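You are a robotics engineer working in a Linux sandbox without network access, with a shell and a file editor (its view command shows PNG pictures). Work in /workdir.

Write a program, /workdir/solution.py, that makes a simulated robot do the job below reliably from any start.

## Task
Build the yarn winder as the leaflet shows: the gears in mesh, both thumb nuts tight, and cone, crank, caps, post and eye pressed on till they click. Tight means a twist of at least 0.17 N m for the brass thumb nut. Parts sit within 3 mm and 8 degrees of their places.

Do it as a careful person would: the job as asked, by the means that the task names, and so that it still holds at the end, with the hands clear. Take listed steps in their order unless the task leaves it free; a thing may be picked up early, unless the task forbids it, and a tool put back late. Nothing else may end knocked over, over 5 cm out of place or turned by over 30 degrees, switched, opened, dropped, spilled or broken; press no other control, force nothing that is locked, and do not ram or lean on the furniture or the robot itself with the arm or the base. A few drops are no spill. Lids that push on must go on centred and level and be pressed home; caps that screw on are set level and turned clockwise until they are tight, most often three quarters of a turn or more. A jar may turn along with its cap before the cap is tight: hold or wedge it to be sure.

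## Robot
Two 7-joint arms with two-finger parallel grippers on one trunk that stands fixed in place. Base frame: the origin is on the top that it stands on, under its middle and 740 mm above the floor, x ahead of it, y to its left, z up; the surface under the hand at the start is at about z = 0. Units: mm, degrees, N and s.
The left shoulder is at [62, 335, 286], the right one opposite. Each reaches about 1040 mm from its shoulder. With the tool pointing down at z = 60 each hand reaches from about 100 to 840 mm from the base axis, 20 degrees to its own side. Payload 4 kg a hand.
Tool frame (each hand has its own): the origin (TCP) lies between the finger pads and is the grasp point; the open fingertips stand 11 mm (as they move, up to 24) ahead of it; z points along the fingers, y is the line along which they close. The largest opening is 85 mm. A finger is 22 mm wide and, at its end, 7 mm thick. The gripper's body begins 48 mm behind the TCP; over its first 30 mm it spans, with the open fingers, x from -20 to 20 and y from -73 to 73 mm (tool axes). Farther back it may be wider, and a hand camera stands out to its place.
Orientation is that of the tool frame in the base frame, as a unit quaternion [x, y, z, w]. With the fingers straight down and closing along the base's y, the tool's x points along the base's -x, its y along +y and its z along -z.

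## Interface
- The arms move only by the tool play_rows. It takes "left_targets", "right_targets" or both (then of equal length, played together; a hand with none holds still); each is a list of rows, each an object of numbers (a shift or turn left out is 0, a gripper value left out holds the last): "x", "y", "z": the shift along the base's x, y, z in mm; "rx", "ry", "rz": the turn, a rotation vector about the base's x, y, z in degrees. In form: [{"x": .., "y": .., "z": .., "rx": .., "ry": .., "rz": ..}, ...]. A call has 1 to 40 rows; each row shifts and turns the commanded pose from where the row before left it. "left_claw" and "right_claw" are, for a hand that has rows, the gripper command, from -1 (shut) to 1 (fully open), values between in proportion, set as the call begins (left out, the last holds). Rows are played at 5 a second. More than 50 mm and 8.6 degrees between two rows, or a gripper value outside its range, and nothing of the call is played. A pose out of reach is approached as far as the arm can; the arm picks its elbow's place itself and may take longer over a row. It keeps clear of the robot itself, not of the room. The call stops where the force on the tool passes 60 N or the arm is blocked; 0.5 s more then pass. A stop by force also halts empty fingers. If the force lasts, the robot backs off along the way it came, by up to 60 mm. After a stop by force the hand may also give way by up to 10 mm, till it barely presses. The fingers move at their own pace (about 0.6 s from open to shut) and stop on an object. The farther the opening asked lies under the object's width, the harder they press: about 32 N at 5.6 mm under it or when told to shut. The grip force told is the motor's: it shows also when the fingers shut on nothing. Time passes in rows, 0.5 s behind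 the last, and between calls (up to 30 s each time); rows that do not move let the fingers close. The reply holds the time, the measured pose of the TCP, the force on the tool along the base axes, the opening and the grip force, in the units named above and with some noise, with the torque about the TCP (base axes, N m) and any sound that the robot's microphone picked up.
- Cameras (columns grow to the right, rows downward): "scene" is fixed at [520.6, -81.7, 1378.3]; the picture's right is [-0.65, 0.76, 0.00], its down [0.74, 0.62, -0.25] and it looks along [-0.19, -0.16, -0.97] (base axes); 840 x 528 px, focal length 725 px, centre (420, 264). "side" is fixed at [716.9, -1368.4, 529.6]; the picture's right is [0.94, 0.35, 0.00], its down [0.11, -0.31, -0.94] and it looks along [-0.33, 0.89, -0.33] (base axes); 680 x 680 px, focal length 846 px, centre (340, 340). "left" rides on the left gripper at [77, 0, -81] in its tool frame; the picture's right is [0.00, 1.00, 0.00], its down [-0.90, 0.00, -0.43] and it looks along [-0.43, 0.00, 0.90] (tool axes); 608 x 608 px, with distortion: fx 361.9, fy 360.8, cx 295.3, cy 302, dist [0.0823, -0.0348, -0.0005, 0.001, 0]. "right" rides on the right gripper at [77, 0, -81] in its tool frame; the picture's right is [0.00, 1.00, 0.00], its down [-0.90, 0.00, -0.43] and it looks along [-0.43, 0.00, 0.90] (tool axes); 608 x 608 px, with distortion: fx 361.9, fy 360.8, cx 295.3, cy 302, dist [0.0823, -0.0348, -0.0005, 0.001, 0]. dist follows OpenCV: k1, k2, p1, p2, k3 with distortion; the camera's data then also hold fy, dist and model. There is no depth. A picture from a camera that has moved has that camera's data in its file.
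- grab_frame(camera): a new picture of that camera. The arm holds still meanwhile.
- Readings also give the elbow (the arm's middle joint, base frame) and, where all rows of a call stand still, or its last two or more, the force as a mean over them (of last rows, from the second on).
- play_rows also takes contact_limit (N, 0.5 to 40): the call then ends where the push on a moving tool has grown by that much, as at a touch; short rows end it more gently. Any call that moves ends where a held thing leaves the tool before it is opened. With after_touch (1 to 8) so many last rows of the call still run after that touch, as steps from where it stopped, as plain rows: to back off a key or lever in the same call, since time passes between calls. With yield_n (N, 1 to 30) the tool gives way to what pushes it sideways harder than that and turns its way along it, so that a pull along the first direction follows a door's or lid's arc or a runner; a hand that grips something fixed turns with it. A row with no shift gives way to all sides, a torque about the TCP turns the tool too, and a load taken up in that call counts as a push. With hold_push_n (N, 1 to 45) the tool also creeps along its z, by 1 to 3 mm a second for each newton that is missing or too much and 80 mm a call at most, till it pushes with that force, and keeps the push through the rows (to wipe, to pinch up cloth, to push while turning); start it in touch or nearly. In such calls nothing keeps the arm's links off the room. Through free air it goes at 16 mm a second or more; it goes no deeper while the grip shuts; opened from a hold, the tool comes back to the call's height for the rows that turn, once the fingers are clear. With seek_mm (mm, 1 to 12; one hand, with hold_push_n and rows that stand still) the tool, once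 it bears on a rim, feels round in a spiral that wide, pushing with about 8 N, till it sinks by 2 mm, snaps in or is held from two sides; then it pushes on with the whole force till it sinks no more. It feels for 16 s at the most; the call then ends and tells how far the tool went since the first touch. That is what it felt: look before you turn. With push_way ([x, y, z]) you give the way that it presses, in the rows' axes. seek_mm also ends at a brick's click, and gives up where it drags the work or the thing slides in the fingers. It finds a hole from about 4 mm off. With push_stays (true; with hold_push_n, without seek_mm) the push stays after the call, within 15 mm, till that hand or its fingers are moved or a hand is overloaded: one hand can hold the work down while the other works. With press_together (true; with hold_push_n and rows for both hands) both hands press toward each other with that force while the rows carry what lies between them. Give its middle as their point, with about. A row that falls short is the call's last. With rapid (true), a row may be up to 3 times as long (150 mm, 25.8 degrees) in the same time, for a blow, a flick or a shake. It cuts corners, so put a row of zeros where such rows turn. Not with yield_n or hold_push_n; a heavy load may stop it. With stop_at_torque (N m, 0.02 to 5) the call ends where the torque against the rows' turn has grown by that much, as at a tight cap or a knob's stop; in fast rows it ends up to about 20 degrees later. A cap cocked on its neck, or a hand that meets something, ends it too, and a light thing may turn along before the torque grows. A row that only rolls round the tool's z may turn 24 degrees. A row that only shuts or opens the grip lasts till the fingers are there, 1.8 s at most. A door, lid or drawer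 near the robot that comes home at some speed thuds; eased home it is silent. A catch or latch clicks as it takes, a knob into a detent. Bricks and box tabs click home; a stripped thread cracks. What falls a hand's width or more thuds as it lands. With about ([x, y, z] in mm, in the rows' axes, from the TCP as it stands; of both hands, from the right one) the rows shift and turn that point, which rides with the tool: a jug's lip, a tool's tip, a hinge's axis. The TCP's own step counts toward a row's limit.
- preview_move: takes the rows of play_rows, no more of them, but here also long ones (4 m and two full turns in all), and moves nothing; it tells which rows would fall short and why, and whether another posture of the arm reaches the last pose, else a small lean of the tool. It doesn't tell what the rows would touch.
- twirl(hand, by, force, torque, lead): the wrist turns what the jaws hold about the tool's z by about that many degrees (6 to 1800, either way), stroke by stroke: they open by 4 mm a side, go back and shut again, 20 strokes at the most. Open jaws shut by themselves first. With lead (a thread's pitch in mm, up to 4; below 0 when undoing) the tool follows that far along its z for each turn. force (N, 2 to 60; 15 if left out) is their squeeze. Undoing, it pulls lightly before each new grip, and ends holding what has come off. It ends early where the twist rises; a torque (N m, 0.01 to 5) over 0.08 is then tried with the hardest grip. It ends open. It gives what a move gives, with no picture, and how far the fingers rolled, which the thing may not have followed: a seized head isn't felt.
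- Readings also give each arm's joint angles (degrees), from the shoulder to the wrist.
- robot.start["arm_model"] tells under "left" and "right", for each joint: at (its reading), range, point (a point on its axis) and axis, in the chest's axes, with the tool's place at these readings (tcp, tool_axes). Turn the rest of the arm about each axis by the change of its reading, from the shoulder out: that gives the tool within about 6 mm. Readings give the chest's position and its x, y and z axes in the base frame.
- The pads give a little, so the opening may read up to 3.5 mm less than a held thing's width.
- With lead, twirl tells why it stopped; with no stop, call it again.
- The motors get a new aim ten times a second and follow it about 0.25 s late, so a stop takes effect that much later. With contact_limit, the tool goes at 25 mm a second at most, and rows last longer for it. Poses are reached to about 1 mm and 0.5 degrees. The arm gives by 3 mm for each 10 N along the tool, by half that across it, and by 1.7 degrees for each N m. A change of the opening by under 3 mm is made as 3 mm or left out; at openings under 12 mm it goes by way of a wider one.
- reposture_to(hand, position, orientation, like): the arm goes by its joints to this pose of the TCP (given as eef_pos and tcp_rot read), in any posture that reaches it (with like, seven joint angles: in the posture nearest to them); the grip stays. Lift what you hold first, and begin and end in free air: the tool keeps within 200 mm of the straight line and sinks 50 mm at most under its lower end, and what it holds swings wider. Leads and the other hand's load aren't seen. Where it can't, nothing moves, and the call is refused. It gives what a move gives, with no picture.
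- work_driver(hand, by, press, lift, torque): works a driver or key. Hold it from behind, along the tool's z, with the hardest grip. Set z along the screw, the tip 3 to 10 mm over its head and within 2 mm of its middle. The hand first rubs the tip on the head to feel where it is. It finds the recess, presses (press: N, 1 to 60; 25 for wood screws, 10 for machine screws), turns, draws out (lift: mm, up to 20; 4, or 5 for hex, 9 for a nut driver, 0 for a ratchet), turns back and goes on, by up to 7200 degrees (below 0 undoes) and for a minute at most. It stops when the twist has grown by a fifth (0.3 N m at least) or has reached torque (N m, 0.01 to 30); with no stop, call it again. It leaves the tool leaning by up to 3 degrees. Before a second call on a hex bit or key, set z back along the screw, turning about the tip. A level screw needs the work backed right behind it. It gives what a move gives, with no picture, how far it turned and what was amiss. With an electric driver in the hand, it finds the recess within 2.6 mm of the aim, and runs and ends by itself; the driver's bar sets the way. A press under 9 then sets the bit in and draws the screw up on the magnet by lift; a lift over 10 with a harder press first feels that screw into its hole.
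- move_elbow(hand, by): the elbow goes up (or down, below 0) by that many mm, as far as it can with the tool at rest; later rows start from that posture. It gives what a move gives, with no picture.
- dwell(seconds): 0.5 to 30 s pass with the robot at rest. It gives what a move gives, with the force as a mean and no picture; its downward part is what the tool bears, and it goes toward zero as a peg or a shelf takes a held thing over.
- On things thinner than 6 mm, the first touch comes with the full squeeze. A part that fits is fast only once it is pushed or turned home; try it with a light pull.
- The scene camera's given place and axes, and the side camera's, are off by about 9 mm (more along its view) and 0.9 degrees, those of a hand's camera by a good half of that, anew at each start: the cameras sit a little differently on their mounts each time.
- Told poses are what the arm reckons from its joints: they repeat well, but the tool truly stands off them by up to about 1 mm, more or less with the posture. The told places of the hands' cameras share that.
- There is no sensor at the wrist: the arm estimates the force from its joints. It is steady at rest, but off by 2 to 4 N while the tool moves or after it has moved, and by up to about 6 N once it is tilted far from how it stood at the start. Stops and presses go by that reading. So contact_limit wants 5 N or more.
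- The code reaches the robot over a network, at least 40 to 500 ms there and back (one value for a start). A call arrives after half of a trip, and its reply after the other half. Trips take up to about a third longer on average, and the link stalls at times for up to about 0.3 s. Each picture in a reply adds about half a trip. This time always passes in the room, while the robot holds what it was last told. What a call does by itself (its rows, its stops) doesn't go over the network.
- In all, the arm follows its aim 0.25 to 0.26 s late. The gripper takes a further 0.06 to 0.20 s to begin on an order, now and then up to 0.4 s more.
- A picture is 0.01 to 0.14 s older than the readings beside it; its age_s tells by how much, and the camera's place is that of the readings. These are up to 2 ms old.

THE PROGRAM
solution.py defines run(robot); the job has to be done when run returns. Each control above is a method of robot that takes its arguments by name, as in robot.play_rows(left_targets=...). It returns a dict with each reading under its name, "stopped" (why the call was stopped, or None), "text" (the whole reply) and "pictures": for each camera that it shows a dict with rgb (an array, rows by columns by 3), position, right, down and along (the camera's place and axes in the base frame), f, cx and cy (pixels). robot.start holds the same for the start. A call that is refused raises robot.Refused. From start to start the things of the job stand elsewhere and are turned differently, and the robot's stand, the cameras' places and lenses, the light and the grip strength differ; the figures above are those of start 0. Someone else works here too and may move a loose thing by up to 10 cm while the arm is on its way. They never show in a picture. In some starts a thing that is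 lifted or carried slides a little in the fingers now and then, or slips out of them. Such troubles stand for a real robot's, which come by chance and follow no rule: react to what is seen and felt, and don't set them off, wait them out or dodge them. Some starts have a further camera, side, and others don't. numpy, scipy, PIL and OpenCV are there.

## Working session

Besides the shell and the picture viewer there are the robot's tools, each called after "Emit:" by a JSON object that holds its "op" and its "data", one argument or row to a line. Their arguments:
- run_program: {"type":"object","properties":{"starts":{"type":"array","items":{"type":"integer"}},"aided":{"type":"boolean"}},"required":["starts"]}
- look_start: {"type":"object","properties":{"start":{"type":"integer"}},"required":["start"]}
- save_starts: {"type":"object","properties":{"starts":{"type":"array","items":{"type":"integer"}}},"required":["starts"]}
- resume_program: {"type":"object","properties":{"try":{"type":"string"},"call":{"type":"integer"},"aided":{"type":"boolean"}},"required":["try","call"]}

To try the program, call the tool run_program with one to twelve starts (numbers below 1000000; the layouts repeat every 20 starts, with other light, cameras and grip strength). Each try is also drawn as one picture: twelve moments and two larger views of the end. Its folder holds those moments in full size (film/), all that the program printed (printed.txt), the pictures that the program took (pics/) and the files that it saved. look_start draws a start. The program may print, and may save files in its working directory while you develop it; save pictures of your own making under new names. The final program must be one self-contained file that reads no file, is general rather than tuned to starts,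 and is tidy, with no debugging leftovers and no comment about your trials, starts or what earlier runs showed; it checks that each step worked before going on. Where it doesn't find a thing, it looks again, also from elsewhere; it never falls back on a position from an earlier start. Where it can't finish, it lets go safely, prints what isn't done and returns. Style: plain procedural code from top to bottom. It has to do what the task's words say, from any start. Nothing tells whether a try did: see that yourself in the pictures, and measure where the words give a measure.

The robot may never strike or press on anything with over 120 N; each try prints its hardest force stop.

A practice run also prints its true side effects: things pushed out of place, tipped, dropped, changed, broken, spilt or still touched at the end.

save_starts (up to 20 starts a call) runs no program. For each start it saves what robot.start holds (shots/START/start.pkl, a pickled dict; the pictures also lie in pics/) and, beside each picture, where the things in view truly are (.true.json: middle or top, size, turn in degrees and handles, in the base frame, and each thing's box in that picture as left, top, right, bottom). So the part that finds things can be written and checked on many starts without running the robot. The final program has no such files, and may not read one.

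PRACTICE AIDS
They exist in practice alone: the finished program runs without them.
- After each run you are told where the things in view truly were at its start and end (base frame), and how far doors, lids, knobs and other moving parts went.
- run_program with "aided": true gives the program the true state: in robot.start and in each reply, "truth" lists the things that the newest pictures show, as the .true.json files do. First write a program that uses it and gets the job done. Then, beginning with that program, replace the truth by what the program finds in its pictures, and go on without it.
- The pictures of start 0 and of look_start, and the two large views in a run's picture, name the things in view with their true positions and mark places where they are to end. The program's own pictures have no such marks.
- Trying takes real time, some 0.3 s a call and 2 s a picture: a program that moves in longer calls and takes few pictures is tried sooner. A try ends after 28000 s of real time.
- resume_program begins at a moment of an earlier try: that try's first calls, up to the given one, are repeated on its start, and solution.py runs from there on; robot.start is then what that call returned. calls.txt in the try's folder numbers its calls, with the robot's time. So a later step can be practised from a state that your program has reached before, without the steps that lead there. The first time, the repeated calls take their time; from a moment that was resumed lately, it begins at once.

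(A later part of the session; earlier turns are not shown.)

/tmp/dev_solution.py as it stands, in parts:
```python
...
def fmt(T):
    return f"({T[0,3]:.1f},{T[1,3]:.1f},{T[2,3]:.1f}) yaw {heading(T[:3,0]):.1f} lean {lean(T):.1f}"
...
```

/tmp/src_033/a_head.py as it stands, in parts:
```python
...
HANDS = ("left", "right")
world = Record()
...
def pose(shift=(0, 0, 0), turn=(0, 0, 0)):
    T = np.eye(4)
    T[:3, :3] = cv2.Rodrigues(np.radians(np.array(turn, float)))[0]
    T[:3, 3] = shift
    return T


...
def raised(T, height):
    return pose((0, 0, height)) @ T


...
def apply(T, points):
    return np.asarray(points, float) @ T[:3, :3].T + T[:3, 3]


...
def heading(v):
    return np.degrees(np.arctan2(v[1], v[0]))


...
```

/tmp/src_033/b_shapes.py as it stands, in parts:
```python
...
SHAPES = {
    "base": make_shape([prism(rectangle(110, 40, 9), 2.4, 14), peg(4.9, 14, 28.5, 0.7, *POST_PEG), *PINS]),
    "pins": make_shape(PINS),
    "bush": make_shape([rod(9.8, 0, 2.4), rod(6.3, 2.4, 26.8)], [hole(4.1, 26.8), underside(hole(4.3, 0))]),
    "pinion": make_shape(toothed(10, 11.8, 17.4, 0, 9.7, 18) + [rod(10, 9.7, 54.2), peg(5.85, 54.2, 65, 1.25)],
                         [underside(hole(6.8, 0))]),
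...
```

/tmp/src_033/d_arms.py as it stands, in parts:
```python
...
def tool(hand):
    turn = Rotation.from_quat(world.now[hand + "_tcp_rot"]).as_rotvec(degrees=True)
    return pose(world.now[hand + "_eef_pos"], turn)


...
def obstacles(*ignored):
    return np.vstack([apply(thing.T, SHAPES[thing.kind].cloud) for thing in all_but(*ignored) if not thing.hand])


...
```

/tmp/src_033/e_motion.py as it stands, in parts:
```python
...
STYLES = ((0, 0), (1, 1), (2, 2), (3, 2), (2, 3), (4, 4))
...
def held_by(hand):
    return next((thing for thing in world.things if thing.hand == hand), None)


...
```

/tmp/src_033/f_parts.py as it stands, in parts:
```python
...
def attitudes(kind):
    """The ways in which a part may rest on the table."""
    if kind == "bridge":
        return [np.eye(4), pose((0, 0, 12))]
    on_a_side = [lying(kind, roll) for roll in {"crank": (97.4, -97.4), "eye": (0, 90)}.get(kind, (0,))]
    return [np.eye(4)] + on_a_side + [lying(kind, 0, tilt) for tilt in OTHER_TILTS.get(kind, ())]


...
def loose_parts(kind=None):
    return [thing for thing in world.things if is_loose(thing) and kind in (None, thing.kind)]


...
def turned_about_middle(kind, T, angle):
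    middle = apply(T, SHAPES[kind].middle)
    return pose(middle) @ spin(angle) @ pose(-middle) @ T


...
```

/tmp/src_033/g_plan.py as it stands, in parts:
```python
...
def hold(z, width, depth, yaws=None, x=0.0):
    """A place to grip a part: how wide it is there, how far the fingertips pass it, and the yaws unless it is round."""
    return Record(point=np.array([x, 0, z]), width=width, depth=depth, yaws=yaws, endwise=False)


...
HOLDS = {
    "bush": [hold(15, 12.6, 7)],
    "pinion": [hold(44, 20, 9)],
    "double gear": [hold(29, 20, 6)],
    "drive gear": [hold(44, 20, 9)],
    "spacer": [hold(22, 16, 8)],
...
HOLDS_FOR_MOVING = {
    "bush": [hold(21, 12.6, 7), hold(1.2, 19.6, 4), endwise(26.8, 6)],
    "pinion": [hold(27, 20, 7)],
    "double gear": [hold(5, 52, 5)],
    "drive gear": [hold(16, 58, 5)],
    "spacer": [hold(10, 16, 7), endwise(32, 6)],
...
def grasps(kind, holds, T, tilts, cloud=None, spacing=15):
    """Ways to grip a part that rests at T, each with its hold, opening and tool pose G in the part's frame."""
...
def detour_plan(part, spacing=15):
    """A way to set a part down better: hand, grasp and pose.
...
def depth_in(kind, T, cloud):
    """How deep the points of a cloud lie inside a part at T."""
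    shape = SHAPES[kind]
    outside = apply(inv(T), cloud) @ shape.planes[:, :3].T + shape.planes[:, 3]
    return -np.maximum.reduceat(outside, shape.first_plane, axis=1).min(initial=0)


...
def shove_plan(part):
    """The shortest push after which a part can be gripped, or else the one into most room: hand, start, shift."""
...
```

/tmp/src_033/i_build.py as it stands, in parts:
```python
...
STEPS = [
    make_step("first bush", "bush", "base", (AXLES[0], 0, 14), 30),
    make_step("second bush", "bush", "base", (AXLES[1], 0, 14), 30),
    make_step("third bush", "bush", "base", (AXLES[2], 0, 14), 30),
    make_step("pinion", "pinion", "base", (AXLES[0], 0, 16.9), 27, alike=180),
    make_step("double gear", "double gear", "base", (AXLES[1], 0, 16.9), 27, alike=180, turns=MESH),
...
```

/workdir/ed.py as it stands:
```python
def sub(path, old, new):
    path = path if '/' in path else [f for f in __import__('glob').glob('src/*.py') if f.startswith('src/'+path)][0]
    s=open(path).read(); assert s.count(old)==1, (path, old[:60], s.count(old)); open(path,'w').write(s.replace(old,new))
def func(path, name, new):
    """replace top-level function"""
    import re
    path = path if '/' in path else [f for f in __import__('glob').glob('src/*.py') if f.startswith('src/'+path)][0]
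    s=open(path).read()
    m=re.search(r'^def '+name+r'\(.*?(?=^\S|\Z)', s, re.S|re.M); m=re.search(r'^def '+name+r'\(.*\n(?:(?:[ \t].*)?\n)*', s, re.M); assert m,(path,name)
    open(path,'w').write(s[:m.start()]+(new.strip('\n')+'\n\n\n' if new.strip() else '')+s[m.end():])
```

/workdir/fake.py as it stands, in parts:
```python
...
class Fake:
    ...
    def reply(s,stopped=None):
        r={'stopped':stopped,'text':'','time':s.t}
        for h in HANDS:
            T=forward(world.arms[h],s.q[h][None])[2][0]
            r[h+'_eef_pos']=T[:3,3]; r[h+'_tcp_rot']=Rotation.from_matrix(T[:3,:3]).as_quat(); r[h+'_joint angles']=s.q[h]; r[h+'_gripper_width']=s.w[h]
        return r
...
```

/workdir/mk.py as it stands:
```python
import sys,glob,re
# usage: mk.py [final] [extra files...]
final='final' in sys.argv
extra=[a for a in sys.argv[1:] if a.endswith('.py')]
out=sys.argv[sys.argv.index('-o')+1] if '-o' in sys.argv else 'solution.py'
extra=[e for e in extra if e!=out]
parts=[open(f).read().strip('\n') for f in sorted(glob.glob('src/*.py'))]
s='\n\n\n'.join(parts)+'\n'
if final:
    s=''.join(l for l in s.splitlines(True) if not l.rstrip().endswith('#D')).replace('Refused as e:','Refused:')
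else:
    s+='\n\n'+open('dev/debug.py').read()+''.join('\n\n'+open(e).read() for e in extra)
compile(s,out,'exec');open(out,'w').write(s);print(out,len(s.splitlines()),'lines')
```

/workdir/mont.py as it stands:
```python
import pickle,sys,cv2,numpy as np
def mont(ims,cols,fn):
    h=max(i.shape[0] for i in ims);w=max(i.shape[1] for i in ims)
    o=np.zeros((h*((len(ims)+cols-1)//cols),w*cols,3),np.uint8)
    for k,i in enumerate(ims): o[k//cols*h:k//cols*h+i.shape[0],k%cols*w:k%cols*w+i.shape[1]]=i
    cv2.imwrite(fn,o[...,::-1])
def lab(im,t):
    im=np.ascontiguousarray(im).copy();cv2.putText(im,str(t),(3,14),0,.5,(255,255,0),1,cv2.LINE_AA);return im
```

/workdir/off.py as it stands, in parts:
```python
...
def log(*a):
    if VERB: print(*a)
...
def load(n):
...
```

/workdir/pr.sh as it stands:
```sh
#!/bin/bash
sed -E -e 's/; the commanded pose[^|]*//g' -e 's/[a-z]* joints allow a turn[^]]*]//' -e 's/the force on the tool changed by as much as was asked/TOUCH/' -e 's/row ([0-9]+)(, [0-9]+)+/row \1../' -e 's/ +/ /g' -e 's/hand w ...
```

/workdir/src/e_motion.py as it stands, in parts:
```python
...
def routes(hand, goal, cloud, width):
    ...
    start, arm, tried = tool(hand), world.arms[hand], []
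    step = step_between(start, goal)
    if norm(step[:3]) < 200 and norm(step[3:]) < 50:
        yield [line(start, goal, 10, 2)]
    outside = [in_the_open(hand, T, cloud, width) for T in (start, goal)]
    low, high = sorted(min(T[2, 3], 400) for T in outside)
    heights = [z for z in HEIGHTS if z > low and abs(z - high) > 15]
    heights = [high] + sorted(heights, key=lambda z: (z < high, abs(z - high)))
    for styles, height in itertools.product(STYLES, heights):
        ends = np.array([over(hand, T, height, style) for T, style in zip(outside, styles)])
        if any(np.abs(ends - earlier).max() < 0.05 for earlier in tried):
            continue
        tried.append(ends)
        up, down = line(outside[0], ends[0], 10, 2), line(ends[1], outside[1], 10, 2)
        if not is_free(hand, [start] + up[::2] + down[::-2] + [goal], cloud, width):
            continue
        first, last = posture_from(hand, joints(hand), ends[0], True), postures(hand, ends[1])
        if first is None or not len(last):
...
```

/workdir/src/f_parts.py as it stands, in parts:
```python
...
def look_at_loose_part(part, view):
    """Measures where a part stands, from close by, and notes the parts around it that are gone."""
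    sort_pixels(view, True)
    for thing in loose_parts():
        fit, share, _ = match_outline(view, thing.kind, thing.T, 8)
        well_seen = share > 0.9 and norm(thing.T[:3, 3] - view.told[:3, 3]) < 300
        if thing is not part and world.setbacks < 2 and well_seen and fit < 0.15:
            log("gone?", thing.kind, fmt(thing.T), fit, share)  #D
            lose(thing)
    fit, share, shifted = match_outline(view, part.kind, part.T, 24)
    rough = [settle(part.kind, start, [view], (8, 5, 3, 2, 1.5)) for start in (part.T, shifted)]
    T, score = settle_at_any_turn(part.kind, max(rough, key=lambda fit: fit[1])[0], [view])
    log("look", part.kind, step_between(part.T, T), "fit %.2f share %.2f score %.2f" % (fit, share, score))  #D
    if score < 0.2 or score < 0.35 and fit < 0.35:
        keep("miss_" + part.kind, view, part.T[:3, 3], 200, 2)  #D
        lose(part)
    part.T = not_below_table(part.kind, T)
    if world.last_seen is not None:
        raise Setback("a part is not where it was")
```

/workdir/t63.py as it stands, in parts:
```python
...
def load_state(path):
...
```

```bash
cd /workdir; cat t63.py; cat > t83.py <<'E'
exec(open('off.py').read())
np.set_printoptions(precision=0,suppress=True,linewidth=200)
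import re
def moves(d):
    f=open(d+'/moves.pkl','rb'); M=[]
    while True:
        try: M.append(pickle.load(f))
        except EOFError: return M
allz=[]
for d in sorted(glob.glob('runs/03[23]_start*')):
    M=moves(d); L=[(int(re.match(r'\[(\d+)s',l)[1]),l.split('] ',1)[1].strip()) for l in open(d+'/log.txt') if re.match(r'\[(\d+)s',l)]
    claw={h:1 for h in HANDS}; out=[]
    for i,m in enumerate(M):
        for h in HANDS:
            claw[h]=m[1].get(h+'_claw',claw[h])
            rows=m[1].get(h+'_targets')
            if rows and claw[h]==-1 and i and len(rows)>5 and 'stop_at_torque' not in m[1] and 'contact_limit' not in m[1] and 'hold_push_n' not in m[1]:
                P=M[i-1][2][h][1][:3,3]+np.cumsum([[r['x'],r['y'],r['z']] for r in rows],axis=0)
                allz+=list(P[:,2])
                if P[:,2].max()>235:
                    step=[t for s,t in L if s<=m[4] and t.startswith('STEP')][-1]
                    out.append(f"{step[5:-10]} {h[0]} z{P[:,2].max():.0f} n{(P[:,2]>200).sum()}")
    print(d[5:],out)
allz=np.array(allz); print(len(allz),[(z,round((allz>z).mean(),2)) for z in (100,150,200,250,300,350)])
E
python3 t83.py
```

```text
"""load a state: python3 t63.py"""
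import sys
exec(open("fake.py").read().split("if __name__")[0])
def load_state(path):
    n=int(path.split('start')[1].split('/')[0]); st=pickle.load(open(path,'rb'))
    start=pickle.load(open(f'shots/{n%20}/start.pkl','rb')); robot=Fake(start)
    src=open(SOL).read(); init=src[src.index('    vars(world).update(robot=robot'):src.index('    world.calls, world.shots')]
    exec(init.strip(),globals(),{'robot':robot}); world.calls,world.shots=0,[]
    world.arms=st['arms'] if hasattr(st['arms']['left'],'crosses') else {h:read_arm(start,h) for h in HANDS}; world.now=robot.reply()
    for k in ('things','built','base','leaflet','room','wall','mounts','first_views'): setattr(world,k,st[k])
    world.first_views={name: make_view(name, start['pictures'][name]) for name in ('scene', *HANDS)}
    note_room(); LOG.clear()
if __name__=='__main__':
    load_state('runs/030_start114/state_second_nut_0.pkl')
    p=loose_parts('nut')[0]; print(fmt(p.T), apply(inv(world.room),p.T[:3,3]), fmt(inv(world.room)@world.leaflet.T), world.arms['right'].lengths, world.arms['right'].shoulder)
    cloud=obstacles(p)
    for g in grasps('nut',HOLDS['nut']+HOLDS_FOR_MOVING['nut'],p.T,range(-180,180,15),cloud):
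        T=p.T@g.G; P=postures('right',T)
        if len(P) and g.hold is HOLDS['nut'][0]:
            B=backed(T,55)
            print(g.tilt, round(heading(T[:2,2])), len(P), P[0].round(), 'link %.0f'%link_room('right',P[0]), 'room %.0f'%clearance(hand_boxes(g.opening),T,cloud), len(postures('right',B)), 'eff %.0f'%effort_on_table('right','nut',p.T,g,cloud), release('nut',np.eye(4),g.G,25) is not None)
032_start120 ['pinion  l z301 n14']
032_start127 []
032_start131 []
032_start134 []
032_start136 []
032_start137 ['double gear  l z385 n10', 'double gear  l z334 n7', 'cone  l z389 n24']
032_start138 []
032_start139 []
033_start200 []
033_start201 []
033_start202 []
033_start203 ['crank  r z252 n15']
033_start205 ['drive gear  r z352 n9', 'drive gear  r z308 n6', 'drive gear  r z464 n15', 'drive gear  r z361 n9', 'crank  r z368 n14', 'crank  r z302 n6', 'crank  r z469 n22', 'crank  r z358 n9']
033_start206 []
033_start208 []
033_start210 []
7565 [(100, np.float64(0.55)), (150, np.float64(0.19)), (200, np.float64(0.05)), (250, np.float64(0.02)), (300, np.float64(0.01)), (350, np.float64(0.01))]
```

```bash
cd /workdir; W=200 ./pr.sh 033_start205 | awk '/STEP drive gear/,/STEP first spacer/' | head -30; W=200 ./pr.sh 033_start205 | awk '/STEP crank/,/STEP grip/' | head -20;  W=200 ./pr.sh 032_start137 | awk '/STEP double gear/,/STEP drive/' | head -30; cat fake.py
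```

```text
[431s c120 p33] STEP drive gear 0 call 153
[431s c120 p33] detour drive gear right 30 (184.6,-332.4,-1.0) yaw 78.5 lean 0.0 to (383.7,20.5,0.0) yaw 100.0 lean 0.0
[463s c124 p33] posture right [148. -40. 124. 132. 32. 62. -32.] [ 9. 27. -2. 131. 6. 53. 3.]
[463s c124 p34] look drive gear [-0.6 0.5 0.3 0. 0. 0.1] fit 0.93 share 0.86 score 0.49
[470s c127 p34] grip drive gear right tilt 30 [-0.3 0.3 -0.5 0. -0.1 -0.3] F [-0.1, 0.93, 1.9] M [-0.03, -0.31, 0.03] w 19.5 g 32.5
[474s c129 p34] elbow right [147. -40. 125. 138. 35. 57. -35.] 33 to [173. -28. 164. 137. 16. 47. -5.] 8 [-0.3 0. 0.7 0. -0.1 0. ]
[474s c130 p34] preview: right row 14.. (row 14: joint 1 at its end (1 is at the shoulder); short by 4.0 mm and 1.0 degrees; another posture of the arm reaches the last pose)
[484s c134 p34] elbow right [175. -31. 96. 93. 53. 100. -53.] 42 to [175. -31. 96. 93. 53. 99. -53.] 42 [-0.1 -0.1 0.3 0. 0. 0. ]
[487s c136 p34] elbow right [175. -34. 92. 93. 56. 102. -55.] 46 to [175. -33. 93. 93. 55. 101. -54.] 45 [ 0.1 -0.2 0. 0. 0. 0. ]
[489s c138 p34] elbow right [176. -34. 94. 93. 55. 101. -54.] 45 to [176. -33. 94. 93. 55. 101. -54.] 45 [-0.4 -0.2 0.1 -0.1 -0. 0. ]
[491s c140 p34] elbow right [175. -34. 93. 93. 55. 102. -55.] 46 to [175. -34. 94. 93. 54. 101. -54.] 45 [-0.1 -0.1 -0.1 0. 0. 0. ]
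[494s c142 p34] elbow right [175. -35. 93. 93. 55. 101. -54.] 46 to [175. -35. 93. 93. 55. 101. -54.] 46 [-0.1 0.1 -0.1 -0. 0. 0.1]
[497s c144 p34] elbow right [175. -36. 94. 92. 54. 100. -55.] 48 to [175. -36. 94. 93. 54. 100. -55.] 48 [ 0. 0. -0.1 -0.1 -0. 0. ]
[497s c145 p34] preview: right row 2.. (row 2: joint 1 at its end (1 is at the shoulder); short by 21.0 mm and 4.0 degrees; another posture of the arm reaches the last pose)
[497s c146 p34] preview: right row 8.. (row 8: joint 1 at its end (1 is at the shoulder); short by 3.0 mm and 1.0 degrees; another posture of the arm reaches the last pose)
[497s c147 p34] preview: right row 13.. (row 13: joint 1 at its end (1 is at the shoulder); short by 25.0 mm and 3.0 degrees; another posture of the arm reaches the last pose)
[497s c148 p34] preview: right row 9.. (row 9: joint 1 at its end (1 is at the shoulder); short by 7.0 mm and 1.0 degrees; another posture of the arm reaches the last pose)
[497s c149 p34] preview: right row 13.. (row 13: joint 1 at its end (1 is at the shoulder); short by 20.0 mm and 2.0 degrees; another posture of the arm reaches the last pose)
[497s c150 p34] preview: right row 11.. (row 11: joint 1 at its end (1 is at the shoulder); short by 3.0 mm and 1.0 degrees; another posture of the arm reaches the last pose)
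[497s c151 p34] preview: right row 15.. (row 15: joint 1 at its end (1 is at the shoulder); short by 26.0 mm and 3.0 degrees; another posture of the arm reaches the last pose)
[497s c152 p34] preview: right row 11.. (row 11: joint 1 at its end (1 is at the shoulder); short by 6.0 mm and 1.0 degrees; another posture of the arm reaches the last pose)
[504s c153 p34] elbow right [175. -36. 94. 93. 54. 100. -55.] 48 to [175. -36. 94. 93. 54. 100. -55.] 48 [-0.1 0. 0. 0. 0. 0. ]
[504s c154 p34] preview: right row 1.. (row 1: joint 1 at its end (1 is at the shoulder); short by 11.0 mm and 1.0 degrees; another posture of the arm reaches the last pose)
[504s c155 p34] preview: right row 9.. (row 9: joint 1 at its end (1 is at the shoulder); short by 24.0 mm and 2.0 degrees; another posture of the arm reaches the last pose)
[504s c156 p34] preview: right row 13.. (row 13: joint 1 at its end (1 is at the shoulder); short by 26.0 mm and 2.0 degrees; another posture of the arm reaches the last pose)
[504s c157 p34] preview: right row 9.. (row 9: joint 1 at its end (1 is at the shoulder); short by 3.0 mm and 0.0 degrees; another posture of the arm reaches the last pose)
[504s c158 p34] preview: right row 13.. (row 13: joint 1 at its end (1 is at the shoulder); short by 21.0 mm and 1.0 degrees; another posture of the arm reaches the last pose)
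[504s c159 p34] preview: right row 11.. (row 11: joint 1 at its end (1 is at the shoulder); short by 6.0 mm and 1.0 degrees; another posture of the arm reaches the last pose)
[504s c160 p34] preview: right row 15.. (row 15: joint 1 at its end (1 is at the shoulder); short by 28.0 mm and 2.0 degrees; another posture of the arm reaches the last pose)
[504s c161 p34] preview: right row 11.. (row 11: joint 1 at its end (1 is at the shoulder); short by 8.0 mm and 1.0 degrees; another posture of the arm reaches the last pose)
[1334s c479 p78] STEP crank 0 call 557
[1334s c479 p78] detour crank right 75 (378.2,-415.2,13.1) yaw -75.1 lean 90.0 to (308.9,-29.9,0.0) yaw -20.0 lean 0.0
[1343s c481 p78] posture right [105. -28. 134. 141. 47. 12. 5.] [-39. 21. -3. 140. -49. 14. 98.]
[1343s c481 p79] look crank [-0.9 1.6 0.2 -0. 0. 0.4] fit 0.97 share 1.01 score 0.65
[1350s c484 p79] grip crank right tilt 75 [-1.1 0.5 0.5 0.1 -0.4 0.2] F [2.1, 0.62, 0.21] M [-0.22, 0.29, 0.17] w 8.0 g 33.3
[1351s c486 p79] preview: right row 18.. (row 18: joint 1, 6 at its end (1 is at the shoulder); short by 18.0 mm and 2.0 degrees; another posture of the arm reaches the last pose)
[1360s c489 p79] elbow right [171. -27. 114. 97. 65. 93. -21.] 30 to [174. -24. 122. 97. 62. 89. -18.] 24 [-0.1 -0.1 0.4 0.2 -0. 0. ]
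[1363s c491 p79] elbow right [175. -47. 94. 94. 76. 117. -28.] 57 to [175. -47. 94. 94. 76. 117. -29.] 57 [ 0. -0.2 -0.2 0. 0. 0. ]
[1365s c493 p79] elbow right [175. -48. 94. 94. 76. 117. -28.] 58 to [175. -48. 94. 94. 76. 117. -28.] 58 [ 0.1 -0.1 -0.1 -0.1 -0. -0. ]
[1368s c495 p79] elbow right [175. -48. 94. 94. 76. 117. -28.] 58 to [175. -48. 94. 94. 76. 117. -28.] 58 [ 0. 0. -0.1 -0. 0.1 -0. ]
[1370s c497 p79] elbow right [175. -48. 94. 94. 75. 117. -29.] 58 to [175. -47. 95. 94. 74. 116. -28.] 57 [-0.3 0. -0.5 -0.1 -0. -0. ]
[1370s c498 p79] preview: right row 14.. (row 14: joint 1 at its end (1 is at the shoulder); short by 26.0 mm and 2.0 degrees; another posture of the arm reaches the last pose)
[1370s c499 p79] preview: right row 19.. (row 19: joint 1 at its end (1 is at the shoulder); short by 20.0 mm and 2.0 degrees; another posture of the arm reaches the last pose)
[1370s c500 p79] preview: right row 14.. (row 14: joint 1 at its end (1 is at the shoulder); short by 13.0 mm and 0.0 degrees; another posture of the arm reaches the last pose)
[1370s c501 p79] preview: right row 19.. (row 19: joint 1 at its end (1 is at the shoulder); short by 5.0 mm and 0.0 degrees; another posture of the arm reaches the last pose)
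[1370s c502 p79] preview: right row 19.. (row 19: joint 1 at its end (1 is at the shoulder); short by 17.0 mm and 1.0 degrees; another posture of the arm reaches the last pose)
[1370s c503 p79] preview: right row 23.. (row 23: joint 1 at its end (1 is at the shoulder); short by 25.0 mm and 2.0 degrees; another posture of the arm reaches the last pose)
[1370s c504 p79] preview: right row 19.. (row 19: joint 1 at its end (1 is at the shoulder); short by 24.0 mm and 1.0 degrees; another posture of the arm reaches the last pose)
[1370s c505 p79] preview: right row 22.. (row 22: joint 1 at its end (1 is at the shoulder); short by 19.0 mm and 1.0 degrees; another posture of the arm reaches the last pose)
[1377s c506 p79] elbow right [175. -47. 95. 94. 74. 116. -28.] 57 to [175. -47. 95. 94. 74. 116. -28.] 57 [0.1 0.1 0.1 0. 0. 0. ]
[403s c125 p30] STEP double gear 0 call 155
[403s c125 p30] detour double gear left 30 (184.8,340.8,0.4) yaw -46.1 lean 0.0 to (110.9,-129.4,0.0) yaw -60.0 lean 0.0
[422s c127 p31] look double gear [ 0.9 -0.4 -0. 0. 0. -43.3] fit 0.00 share 1.01 score 0.13
[422s c127 p31] SETBACK a part is not where it was
[432s c129 p32] search 0 ['double gear'] [194. 346. 6.]
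[439s c131 p32] posture left [-76. 26. -53. 137. 23. 50. -27.] [-32. 16. 3. 139. 1. 45. 4.]
[442s c132 p33] elbow left [-76. 26. -53. 137. 23. 50. -27.] 23 to [-62. 20. -34. 138. 14. 47. -14.] 12 [-0.3 0.3 -0.1 0.1 -0.1 -0. ]
[447s c134 p33] posture left [ 34. 36. -6. 123. 19. 66. -175.] [ 77. 48. 58. 125. -12. 63. -128.]
[455s c136 p33] reposture left [ 46. 18. -35. 75. 10. 90. -10.] [72. 14. 3. 76. -1. 89. 1.]
[469s c140 p34] elbow left [ 64. 39. 36. 125. 1. 61. -148.] 21 to [ 53. 36. 19. 124. 9. 62. -160.] 10 [ 0.1 -0.2 0.2 0. 0. 0. ]
[475s c143 p34] elbow left [ -13. 42. 46. 129. -19. 75. -154.] 29 to [ -24. 37. 29. 128. -14. 71. -166.] 17 [ 0.3 -0.1 -0.2 0.1 -0.1 -0.2]
[480s c145 p34] elbow left [ -76. 45. 58. 132. -40. 82. -157.] 37 to [ -94. 35. 30. 132. -34. 69. -174.] 16 [ 0.7 -0.5 0.9 0.1 0.1 -0.1]
[481s c146 p34] posture left [ -95. 38. 40. 134. -34. 70. -164.] [ 14. -49. 123. 134. 13. 54. 126.]
[481s c146 p35] examined double gear [179. 408. 18.] promise 0.55 (178.9,407.0,0.0) yaw 0.7 lean 0.0 score 0.54 colour 0.77 even 1 certainty 37.9
[481s c146 p36] STEP double gear 1 call 182
[481s c146 p36] detour double gear left 30 (178.9,407.0,0.0) yaw 0.7 lean 0.0 to (110.9,-129.4,0.0) yaw -60.0 lean 0.0
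[524s c147 p36] elbow left [ -95. 38. 40. 134. -34. 70. -164.] 23 to [-105. 35. 25. 133. -30. 65. -173.] 13 [ 0.1 0. -0.1 0. 0.1 -0. ]
[536s c150 p37] look double gear [ 0.5 0.1 -0.1 0. 0. -45.1] fit 0.82 share 1.01 score 0.62
[536s c150 p37] detour double gear left 30 (179.3,407.1,0.0) yaw -44.4 lean 0.0 to (110.9,-129.4,0.0) yaw -100.0 lean 0.0
[552s c151 p37] elbow left [-62. 37. -41. 126. 21. 58. -27.] 24 to [-44. 31. -16. 127. 8. 54. -9.] 9 [-0.1 0. 0.2 0.1 -0.1 -0.1]
[553s c153 p38] look double gear [-0.1 0.2 -0. 0. 0. -0. ] fit 0.85 share 1.01 score 0.60
[562s c156 p38] grip double gear left tilt 30 [ 0.1 -0.3 0.7 -0.2 -0.2 0. ] F [2.59, -0.12, -0.09] M [-0.15, 0.45, 0.1] w 19.6 g 35.2
[590s c160 p38] elbow left [-10. 17. -31. 80. 2. 110. -26.] 12 to [-10. 17. -31. 80. 2. 110. -26.] 12 [-0.1 -0.3 -0.1 0. -0.1 -0. ]
[594s c162 p38] elbow left [ 3. 23. -34. 78. 3. 105. -35.] 16 to [ 12. 21. -20. 78. -0. 105. -30.] 9 [ 0.2 0.4 0.5 -0.1 -0.1 0. ]
[597s c164 p38] elbow left [ 24. 33. -23. 90. 1. 81. -36.] 14 to [ 34. 31. -7. 91. -6. 81. -29.] 4 [ 0. 0. 0.7 0. -0. 0.1]
[602s c165 p39] in hand double gear [-0.4 -1.6 0.1 -0. -0. 0.2] 0.47 loose 0.47
[607s c167 p39] set down double gear [ 0. -0.7 0.3 -0. -0. -0. ] F [2.1, -0.3, 1.7] M [-0.17, 0.37, 0.3] w 19.6 g 34.8
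[612s c170 p39] elbow right [-42. 21. 56. 83. -17. 85. 18.] 23 to [-49. 19. 45. 82. -13. 84. 13.] 17 [-0.1 0. 0.1 0. 0. 0. ]
[618s c174 p40] look double gear [-0.4 -0.8 -0.2 0. 0. -0.3] fit 0.89 share 1.01 score 0.54
[629s c177 p40] grip double gear left tilt 0 [ 0.3 0.7 -0.1 -0.3 0. -0.1] F [1.89, 0.54, 0.43] M [-0.08, 0.32, 0.14] w 19.6 g 35.3
"""offline planner test: python3 fake.py layout[,layout..] [drop kind attitude-index x y]"""
import pickle,sys,time,os
SOL=os.environ.get('SOL','solution.py'); exec(open(SOL).read())
LOG=[]
def log(*a):
    LOG.append(' '.join(map(str,a)))
    if os.environ.get('V'): print('   ',LOG[-1][:200])
def keep(*a): pass
def note_call(*a): pass
def save_state(n): pass
def readings(h): return ''
def said(): return ''
def jac(arm,q):
    p,a,T=forward(arm,q[None]); p,a=p[0],a[0]
    return np.c_[np.cross(a,p[7]-p[:7])/1000,a].T,T[0],p
def track(arm,q,T,margin=0.3):
    q=q.copy()
    for it in range(4):
        J,N,_=jac(arm,q); e=step_between(N,T); e=np.r_[e[:3]/1000,np.radians(e[3:])]
        free=np.ones(7)
        for k in range(3):
            Jf=J*free; d=np.degrees(Jf.T@np.linalg.solve(Jf@Jf.T+1e-4*np.eye(6),e))
            over=((q+d>arm.limits[:,1]-margin)&(d>0)|(q+d<arm.limits[:,0]+margin)&(d<0))&(free>0)
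            if not over.any(): break
            free[over]=0
        d*=min(1,15/max(np.abs(d).max(),1e-9)); q=np.clip(q+d,arm.limits[:,0],arm.limits[:,1])
        if np.abs(d).max()<0.05: break
    e=step_between(forward(arm,q[None])[2][0],T)
    return q,norm(e[:3])<5 and norm(e[3:])<3
class Fake:
    class Refused(Exception): pass
    def __init__(s,start): s.start=start; s.q={h:np.array(start[h+'_joint angles'],float) for h in HANDS}; s.w={h:85. for h in HANDS}; s.t=0; s.worst={}; s.elbows=0
    def reply(s,stopped=None):
        r={'stopped':stopped,'text':'','time':s.t}
        for h in HANDS:
            T=forward(world.arms[h],s.q[h][None])[2][0]
            r[h+'_eef_pos']=T[:3,3]; r[h+'_tcp_rot']=Rotation.from_matrix(T[:3,:3]).as_quat(); r[h+'_joint angles']=s.q[h]; r[h+'_gripper_width']=s.w[h]
        return r
    def meets(s,h,q):
        d=lambda q:cdist(links(h,q)[2:],links(other_hand(h),s.q[other_hand(h)])).min()
        return d(q)<135 and d(q)<d(s.q[h])-3
    def walk(s,h,rows,real=False):
        arm=world.arms[h]; q=s.q[h]; T=forward(arm,q[None])[2][0]
        for r in rows:
            st=np.array([r[k] for k in ('x','y','z','rx','ry','rz')]); n=int(max(norm(st[:3])/46,norm(st[3:])/9))+1; S=T
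            for i in range(n):
                T=stepped(S,st*(i+1)/n); p,ok=track(arm,q,T)
                if not ok: return q,'short: reach'
                if s.meets(h,p): return q,'short: other arm'
                q=p
                if real: s.watch(h,q)
        return q,None
    def watch(s,h,q):
        pts=links(h,q)[3:13]; w,t=off_wall(pts),cdist(pts,world.tall).min(); low=links(h,q)[3:10,2].min()
        for k,v in (('wall',w),('tall',t),('low',low)):
            if v<s.worst.get(k,(1e9,))[0]: s.worst[k]=(round(v),h[0],q.round().astype(int).tolist(),next((l[5:].split(' call')[0] for l in LOG[::-1] if l.startswith('STEP')),''))
    def play_rows(s,**k):
        h='left' if 'left_targets' in k else 'right'
        s.q[h],why=s.walk(h,k[h+'_targets'],True); s.t+=0.5+len(k[h+'_targets'])/5
        if h+'_claw' in k: s.w[h]=(k[h+'_claw']+1)*42.5
        if held_by(h): s.w[h]=held_by(h).width
        return s.reply(why)
    def preview_move(s,**k):
        h='left' if 'left_targets' in k else 'right'
        return {'text':s.walk(h,k[h+'_targets'])[1] or 'ok'}
    def move_elbow(s,hand,by):
        arm=world.arms[hand]; q=s.q[hand]; T=forward(arm,q[None])[2][0]; z=lambda q:forward(arm,q[None])[0][0,3,2]; z0=z(q); s.elbows+=1
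        for i in range(200):
            n=np.linalg.svd(jac(arm,q)[0])[2][-1]*2; p=max((q+n,q-n),key=z); p=track(arm,p,T)[0]
            if z(p)<z(q)+0.05 or joint_room(arm,p[None]).min()<1 or z(q)>z0+by: break
            q=p; s.watch(hand,q)
        s.q[hand]=q; s.t+=1.5; return s.reply()
    def reposture_to(s,hand,position,orientation,like):
        if any(s.meets(hand,q) for q in np.linspace(s.q[hand],like,8)[-1:]): raise s.Refused('other arm')
        s.q[hand]=np.array(like); s.t+=5; return s.reply()
def photograph(h): return view_from(h,tool(h)) if h in HANDS and world.first_views else None
def remember_scene(): pass
def look_at_loose_part(p,v): pass
def look_at_held_part(p,v): pass
def look_at_winder(v): pass
def look_at_support(s,v): pass
_set_jaws=set_jaws
def set_jaws(h,w):
    if w==0 and GRIP: world.robot.w[h]=GRIP[0]; world.now=world.robot.reply()
    else: _set_jaws(h,w)
GRIP=[]; _grip=grip
def grip(part,hand,grasp):
    GRIP[:]=[grasp.hold.width]; _grip(part,hand,grasp); GRIP[:]=[]
def work_down(part,step,seat):
    G=raised(seat,6*(step.fit=="thread"))@inv(part.in_hand); go_straight(part.hand,G); return is_at(part.hand,G)
def push(h,f,**k): world.click_heard=True
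def screw_down(part,step,seat,hand):
    T=tool(part.hand); go_straight(part.hand,T@spin(step.sweep)); ok=is_at(part.hand,T@spin(step.sweep)); go_straight(part.hand,T); return ok
def height_as_seen(part,step,seat,hand):
    part.hand,part.T,world.built[step.name]=None,seat,part; set_jaws(hand,part.width+8); go_straight(hand,raised(tool(hand),50)); return 0
def load(n):
    start=pickle.load(open(f'shots/{n}/start.pkl','rb')); things=pickle.load(open(f'v/map{n}.pkl','rb')); robot=Fake(start)
    src=open(SOL).read(); init=src[src.index('    vars(world).update(robot=robot'):src.index('    world.calls, world.shots')]
    exec(init.strip(),globals(),{'robot':robot}); world.calls,world.shots=0,[]
    world.arms={h:read_arm(start,h) for h in HANDS}; world.now=robot.reply()
    for k,T in things:
        t=add_thing(k,T)
        if k=='eye' and lean(T)>10: t.T=raised(T,-apply(T,SHAPES[k].corners)[:,2].min())
        if k=='base': world.base=world.built['base']=t
        if k=='leaflet': world.leaflet=t
    L=world.leaflet.T; lay_out_room(); world.leaflet.T=L; note_room(); LOG.clear()
import builtins,io,contextlib
def go(steps):
    t0=time.time(); res='OK'
    with contextlib.redirect_stdout(sys.stdout if os.environ.get('V') else io.StringIO()):
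        try:
            for step in steps: build(step)
        except DeadEnd as e: res=f'DEAD {e}'
    step=''; notes=[]
    for l in LOG:
        if l.startswith('STEP'): step=l[5:].split(' call')[0][:-2]
        if l.startswith('SETBACK'): notes.append(step+':'+l[8:])
    det={}
    for l in LOG:
        if l.startswith('detour'): k=l.split(' left')[0].split(' right')[0][7:]; det[k]=det.get(k,0)+1
    cnt={x:notes.count(x) for x in notes}
    return f"{res} cpu {time.time()-t0:.0f} t {world.robot.t:.0f} prev-short {sum('short' in l for l in LOG)} repost {sum('reposture' in l for l in LOG)} detours {det} {cnt or ''} elbows {world.robot.elbows} worst {[(k,v) if v[0]<{'wall':75,'tall':62,'low':130}[k] else v[0] for k,v in world.robot.worst.items()]}"
if __name__=='__main__':
    for n in sys.argv[1].split(','):
        load(int(n)); print(n,go(STEPS),flush=True)
```

```bash
cd /workdir; cat > t84.py <<'E'
exec(open('off.py').read())
np.set_printoptions(precision=0,suppress=True,linewidth=200)
import re
def moves(d):
    f=open(d+'/moves.pkl','rb'); M=[]
    while True:
        try: M.append(pickle.load(f))
        except EOFError: return M
for d in sorted(glob.glob('runs/03[23]_start*')):
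    M=moves(d); L=[(int(re.match(r'\[(\d+)s',l)[1]),l.split('] ',1)[1].strip()) for l in open(d+'/log.txt') if re.match(r'\[(\d+)s',l)]
    out=[]; last={}
    for i,m in enumerate(M):
        for h in HANDS:
            q=m[2][h][0]; w=abs(q[0])>120 or abs(q[2])>100
            if w!=last.get(h,False):
                step=([t for s,t in L if s<=m[4] and t.startswith('STEP')] or ['STEP setup'+' '*10])[-1]
                out.append(f"   {m[4]:.0f} {step[5:-10]} {h[0]} {'IN ' if w else 'out'} {m[0]} {M[i-1][2][h][0][:4]} {q[:4]}")
            last[h]=w
    print(d[5:],sum('preview:' in t for s,t in L),'short previews',sum(t.startswith('reposture') for s,t in L),'repostures'); print('\n'.join(out[:10]))
E
python3 t84.py;  W=200 ./pr.sh 033_start205 | grep -n "reposture\|refused\|STEP"
```

```text
032_start120 0 short previews 0 repostures
   181 setup r IN  move_elbow [115.  31. -54.  92.] [135.  23. -21.  92.]
   192 setup r out play_rows [135.  23. -21.  92.] [34. 29. 44. 98.]
032_start127 1 short previews 2 repostures
   614 pinion  l IN  move_elbow [ 17. -48. -99. 133.] [ -16.  -24. -153.  134.]
   743 pinion  r IN  play_rows [-70.  52. -12.  84.] [136.  33. -28. 118.]
   752 pinion  r out play_rows [145.  45. -22. 106.] [ 84. -27.  26. 113.]
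   794 pinion  r IN  play_rows [ 51.  -9. -82. 115.] [  23.  -32. -105.  115.]
   866 pinion  r out play_rows [ -73.  -19. -146.  137.] [-49.  40. -71. 130.]
   887 pinion  r IN  move_elbow [ 16. -15. -88. 140.] [ -17.   -3. -131.  140.]
   928 pinion  r out move_elbow [ -14.   26. -113.   65.] [-28.  10. -94.  65.]
   1114 pinion  r IN  move_elbow [  5. -36. -82. 124.] [ -16.  -10. -126.  124.]
   1160 pinion  r out play_rows [ -17.  -36. -162.  124.] [ 13.  38. -85.  72.]
032_start131 3 short previews 0 repostures

032_start134 1 short previews 0 repostures

032_start136 0 short previews 0 repostures

032_start137 0 short previews 2 repostures
   189 setup r IN  play_rows [ 27. -27.  13.  93.] [ 53. -29. 107.  82.]
   214 first bush r out play_rows [ 64. -21. 132.  82.] [ 50.  32.  89. 111.]
   223 first bush l IN  move_elbow [115.  26. -47.  96.] [136.  20. -16.  97.]
   232 first bush l out play_rows [136.  20. -16.  97.] [ 52. -24.  41. 113.]
   1314 cone  l IN  play_rows [118.  18. -23. 128.] [121.  27. -21. 132.]
   1345 cone  l out play_rows [123.  30. -18. 139.] [80. 53.  6. 77.]
032_start138 1 short previews 0 repostures
   198 setup r IN  move_elbow [ 20. -17. -99. 111.] [   5.   -9. -122.  111.]
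   218 setup r out play_rows [ -80.   16. -128.  124.] [-52.  29. -73. 102.]
032_start139 3 short previews 0 repostures

033_start200 1 short previews 1 repostures
   198 setup r IN  move_elbow [120.  28. -44.  91.] [136.  23. -18.  92.]
   218 first bush r out play_rows [125.  10. -15. 131.] [ 28.  25.  40. 132.]
033_start201 0 short previews 0 repostures

033_start202 0 short previews 0 repostures

033_start203 0 short previews 1 repostures
   1805 crank  l IN  play_rows [ 28. -38. -96. 129.] [  24.  -59. -106.  130.]
   1867 crank  l out play_rows [  20.  -52. -116.  130.] [ 34. -49. -87. 123.]
   2326 crank  l IN  move_elbow [-73. -23. -90. 117.] [ -81.  -12. -109.  117.]
   2345 crank  l out play_rows [-127.  -47. -173.   60.] [  5. -21. -66. 120.]
   2467 crank  l IN  move_elbow [-22. -17.  91. 118.] [-17.  -8. 105. 118.]
   2490 crank  l out play_rows [152. -40. 162.  60.] [95. 20. 74. 33.]
033_start205 36 short previews 2 repostures
   362 pinion  r IN  play_rows [49. -9. 94. 97.] [ 36. -21. 101.  90.]
   519 drive gear  r out move_elbow [122.  16.  71.  79.] [117.  14.  62.  78.]
   1343 crank  r IN  play_rows [ 51.   2.  32. 124.] [105. -28. 134. 141.]
   1391 crank  r out play_rows [175. -47.  95.  94.] [118.  19.  70.  78.]
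033_start206 0 short previews 1 repostures
   466 double gear  r IN  play_rows [117.  40.  54.  88.] [120.  38.  64.  79.]
   476 double gear  r out play_rows [121.  38.  73.  68.] [109.  16.  36.  77.]
033_start208 12 short previews 2 repostures
   164 setup r IN  move_elbow [ 22. -21. -93. 111.] [   3.   -8. -124.  111.]
   242 setup r out reposture_to [-168.  -23.  -94.   84.] [-46.  14.  -5.  76.]
   1100 cone  r IN  play_rows [ 12. -17. -27. 112.] [   1.  -40. -113.  135.]
   1150 cone  r out play_rows [ -33.  -28. -160.  137.] [-96.  -6. -94. 130.]
   1152 cone  r IN  play_rows [-96.  -6. -94. 130.] [-131.  -31. -117.  118.]
   1192 cone  r out reposture_to [-153.  -27. -106.   75.] [-17.  15.  -4.  76.]
033_start210 0 short previews 1 repostures
   27 setup l IN  play_rows [  3.  14.  31. 100.] [-120.   19.  -29.   80.]
   67 setup l out play_rows [-120.   19.  -29.   80.] [-19.  22. -70.  92.]
   1150 cone  l IN  play_rows [  6.   7. -22. 135.] [-136.   68.  -52.  101.]
   1158 cone  l out move_elbow [-138.   66.  -52.  110.] [-117.   52.  -16.  111.]
40:[207s c38 p11] STEP first bush 0 call 49
50:[243s c52 p15] STEP second bush 0 call 67
59:[275s c64 p19] STEP third bush 0 call 83
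73:[349s c88 p25] STEP pinion 0 call 113
84:[399s c108 p29] STEP double gear 0 call 137
93:[431s c120 p33] STEP drive gear 0 call 153
126:[521s c167 p34] reposture right [109. 19. 58. 78. -16. 92. 17.] [68. 15. -3. 76. 1. 89. -0.]
137:[563s c186 p39] STEP first spacer 0 call 225
148:[599s c199 p43] STEP second spacer 0 call 242
163:[669s c223 p49] STEP bridge 0 call 272
172:[698s c235 p53] STEP first nut 0 call 288
193:[902s c316 p57] STEP second nut 0 call 373
218:[1146s c412 p63] STEP platter 0 call 475
234:[1189s c429 p67] STEP cone 0 call 496
257:[1295s c466 p74] STEP green cap 0 call 540
270:[1334s c479 p78] STEP crank 0 call 557
301:[1395s c520 p79] reposture right [93. 15. 32. 77. -8. 90. 8.] [68. 15. -3. 76. 1. 89. -0.]
320:[1458s c548 p85] STEP grip 0 call 633
336:[1534s c572 p91] STEP end cap 0 call 663
350:[1568s c585 p95] STEP post 0 call 680
364:[1603s c601 p99] STEP eye 0 call 700
```

```bash
cd /workdir; python3 - <<'E'
from ed import *
sub('f_parts','''    if score < 0.2 or score < 0.35 and fit < 0.35:
''','''    if score < (0.35 if fit < 0.35 else 0.2 if fit < 0.6 else 0.12):
''')
sub('e_','''    for styles, height in itertools.product(STYLES, heights):
''','''    options = itertools.product(STYLES, heights)
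    if held_by(hand):
        options = sorted(options, key=lambda option: max(option[1], 200))
    for styles, height in options:
''')
E
python3 mk.py; cat > t85.py <<'E'
exec(open("t70.py").read().split("if __name__=='__main__':\n    load_state('runs/032")[0])
def carry_test(path,t_before,stepname):
    load_state(path); M=moves(os.path.dirname(path)); m=[m for m in M if m[4]<=t_before][-1]
    world.robot.q={h:m[2][h][0] for h in HANDS}; world.now=world.robot.reply()
    Z=[]; pr=world.robot.play_rows
    def play_rows(**k):
        h='left' if 'left_targets' in k else 'right'
        if held_by(h): Z.append(tool(h)[:3,3]+np.cumsum([[r['x'],r['y'],r['z']] for r in k[h+'_targets']],axis=0))
        return pr(**k)
    world.robot.play_rows=play_rows
    print(go([s for s in STEPS if s.name==stepname]))
    for P in Z:
        if len(P)>6: print(len(P),P[::max(len(P)//8,1)].round().astype(int).tolist())
if __name__=='__main__':
    carry_test(sys.argv[1],float(sys.argv[2]),sys.argv[3])
E
export OMP_NUM_THREADS=1; (python3 t85.py runs/033_start203/state_crank_0.pkl 1488 crank &  python3 t85.py runs/033_start205/state_crank_0.pkl 1334 crank > /tmp/b.txt; wait; cat /tmp/b.txt)
```

```text
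solution.py 2581 lines
OK cpu 24 t 46 prev-short 0 repost 0 detours {'crank': 1}  elbows 3 worst [161, 128, 343]
23 [[573, -404, 63], [524, -397, 65], [476, -390, 67], [427, -383, 79], [400, -352, 76], [418, -306, 73], [429, -259, 74], [434, -216, 85], [433, -172, 102], [429, -141, 148], [425, -118, 183], [414, -80, 205]]
17 [[405, -57, 205], [386, -16, 189], [369, 13, 154], [352, 38, 119], [336, 58, 81], [312, 85, 78], [312, 85, 73], [312, 85, 68], [312, 85, 71]]
21 [[301, 103, 60], [278, 62, 60], [255, 20, 60], [232, -21, 60], [239, -49, 90], [262, -61, 130], [286, -75, 170], [313, -95, 200], [344, -122, 179], [368, -149, 141], [368, -149, 121]]
OK cpu 17 t 46 prev-short 8 repost 1 detours {'crank': 1}  elbows 1 worst [176, 160, 328]
22 [[363, -481, 64], [367, -511, 83], [367, -532, 115], [366, -552, 147], [362, -572, 179], [356, -591, 211], [348, -610, 242], [339, -628, 274], [327, -644, 306], [308, -667, 353], [295, -678, 380]]
40 [[305, -671, 361], [364, -625, 247], [413, -567, 131], [456, -487, 79], [482, -382, 135], [478, -269, 123], [446, -170, 71], [384, -78, 71]]
20 [[319, -48, 60], [343, -91, 67], [352, -111, 99], [359, -131, 132], [368, -161, 175], [377, -200, 200], [380, -249, 195], [380, -277, 154], [354, -298, 128], [319, -302, 121]]
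```

```bash
cd /workdir; cat > t86.py <<'E'
exec(open("t70.py").read().split("if __name__=='__main__':\n    load_state('runs/032")[0])
load_state('runs/033_start203/state_crank_0.pkl'); part=loose_parts('crank')[0]
for k,att in enumerate(attitudes('crank')[1:3]):
    T=raised(pose((0,0,0))@att,2); T=turned_about_middle('crank',T,-157-heading(T[:3,0])); T=pose((568,-254,0)-apply(T,SHAPES['crank'].middle)*(1,1,0))@T
    part.T=T; t0=time.time(); print(fmt(T), depth_in('crank',T,obstacles(part)))
    print(' grasps',[(g.tilt,g.hold.width) for g in grasps('crank',HOLDS['crank']+HOLDS_FOR_MOVING['crank'],T,range(-180,180,15),obstacles(part))])
    p=detour_plan(part); print(' plan',p and (p[0],p[1].tilt,fmt(p[2])),time.time()-t0)
    if not p: s=shove_plan(part); print(' shove',s and (s[0],fmt(s[1]),s[2]),time.time()-t0)
E
OMP_NUM_THREADS=1 timeout 200 python3 t86.py
```

```text
(590.5,-268.9,15.2) yaw -157.0 lean 90.0 -0.0
 grasps []
 plan None 1.6072022914886475
 shove None 5.7288291454315186
(572.9,-227.5,15.2) yaw -157.0 lean 90.0 -0.0
 grasps []
 plan None 1.6634044647216797
 shove None 5.818853139877319
```

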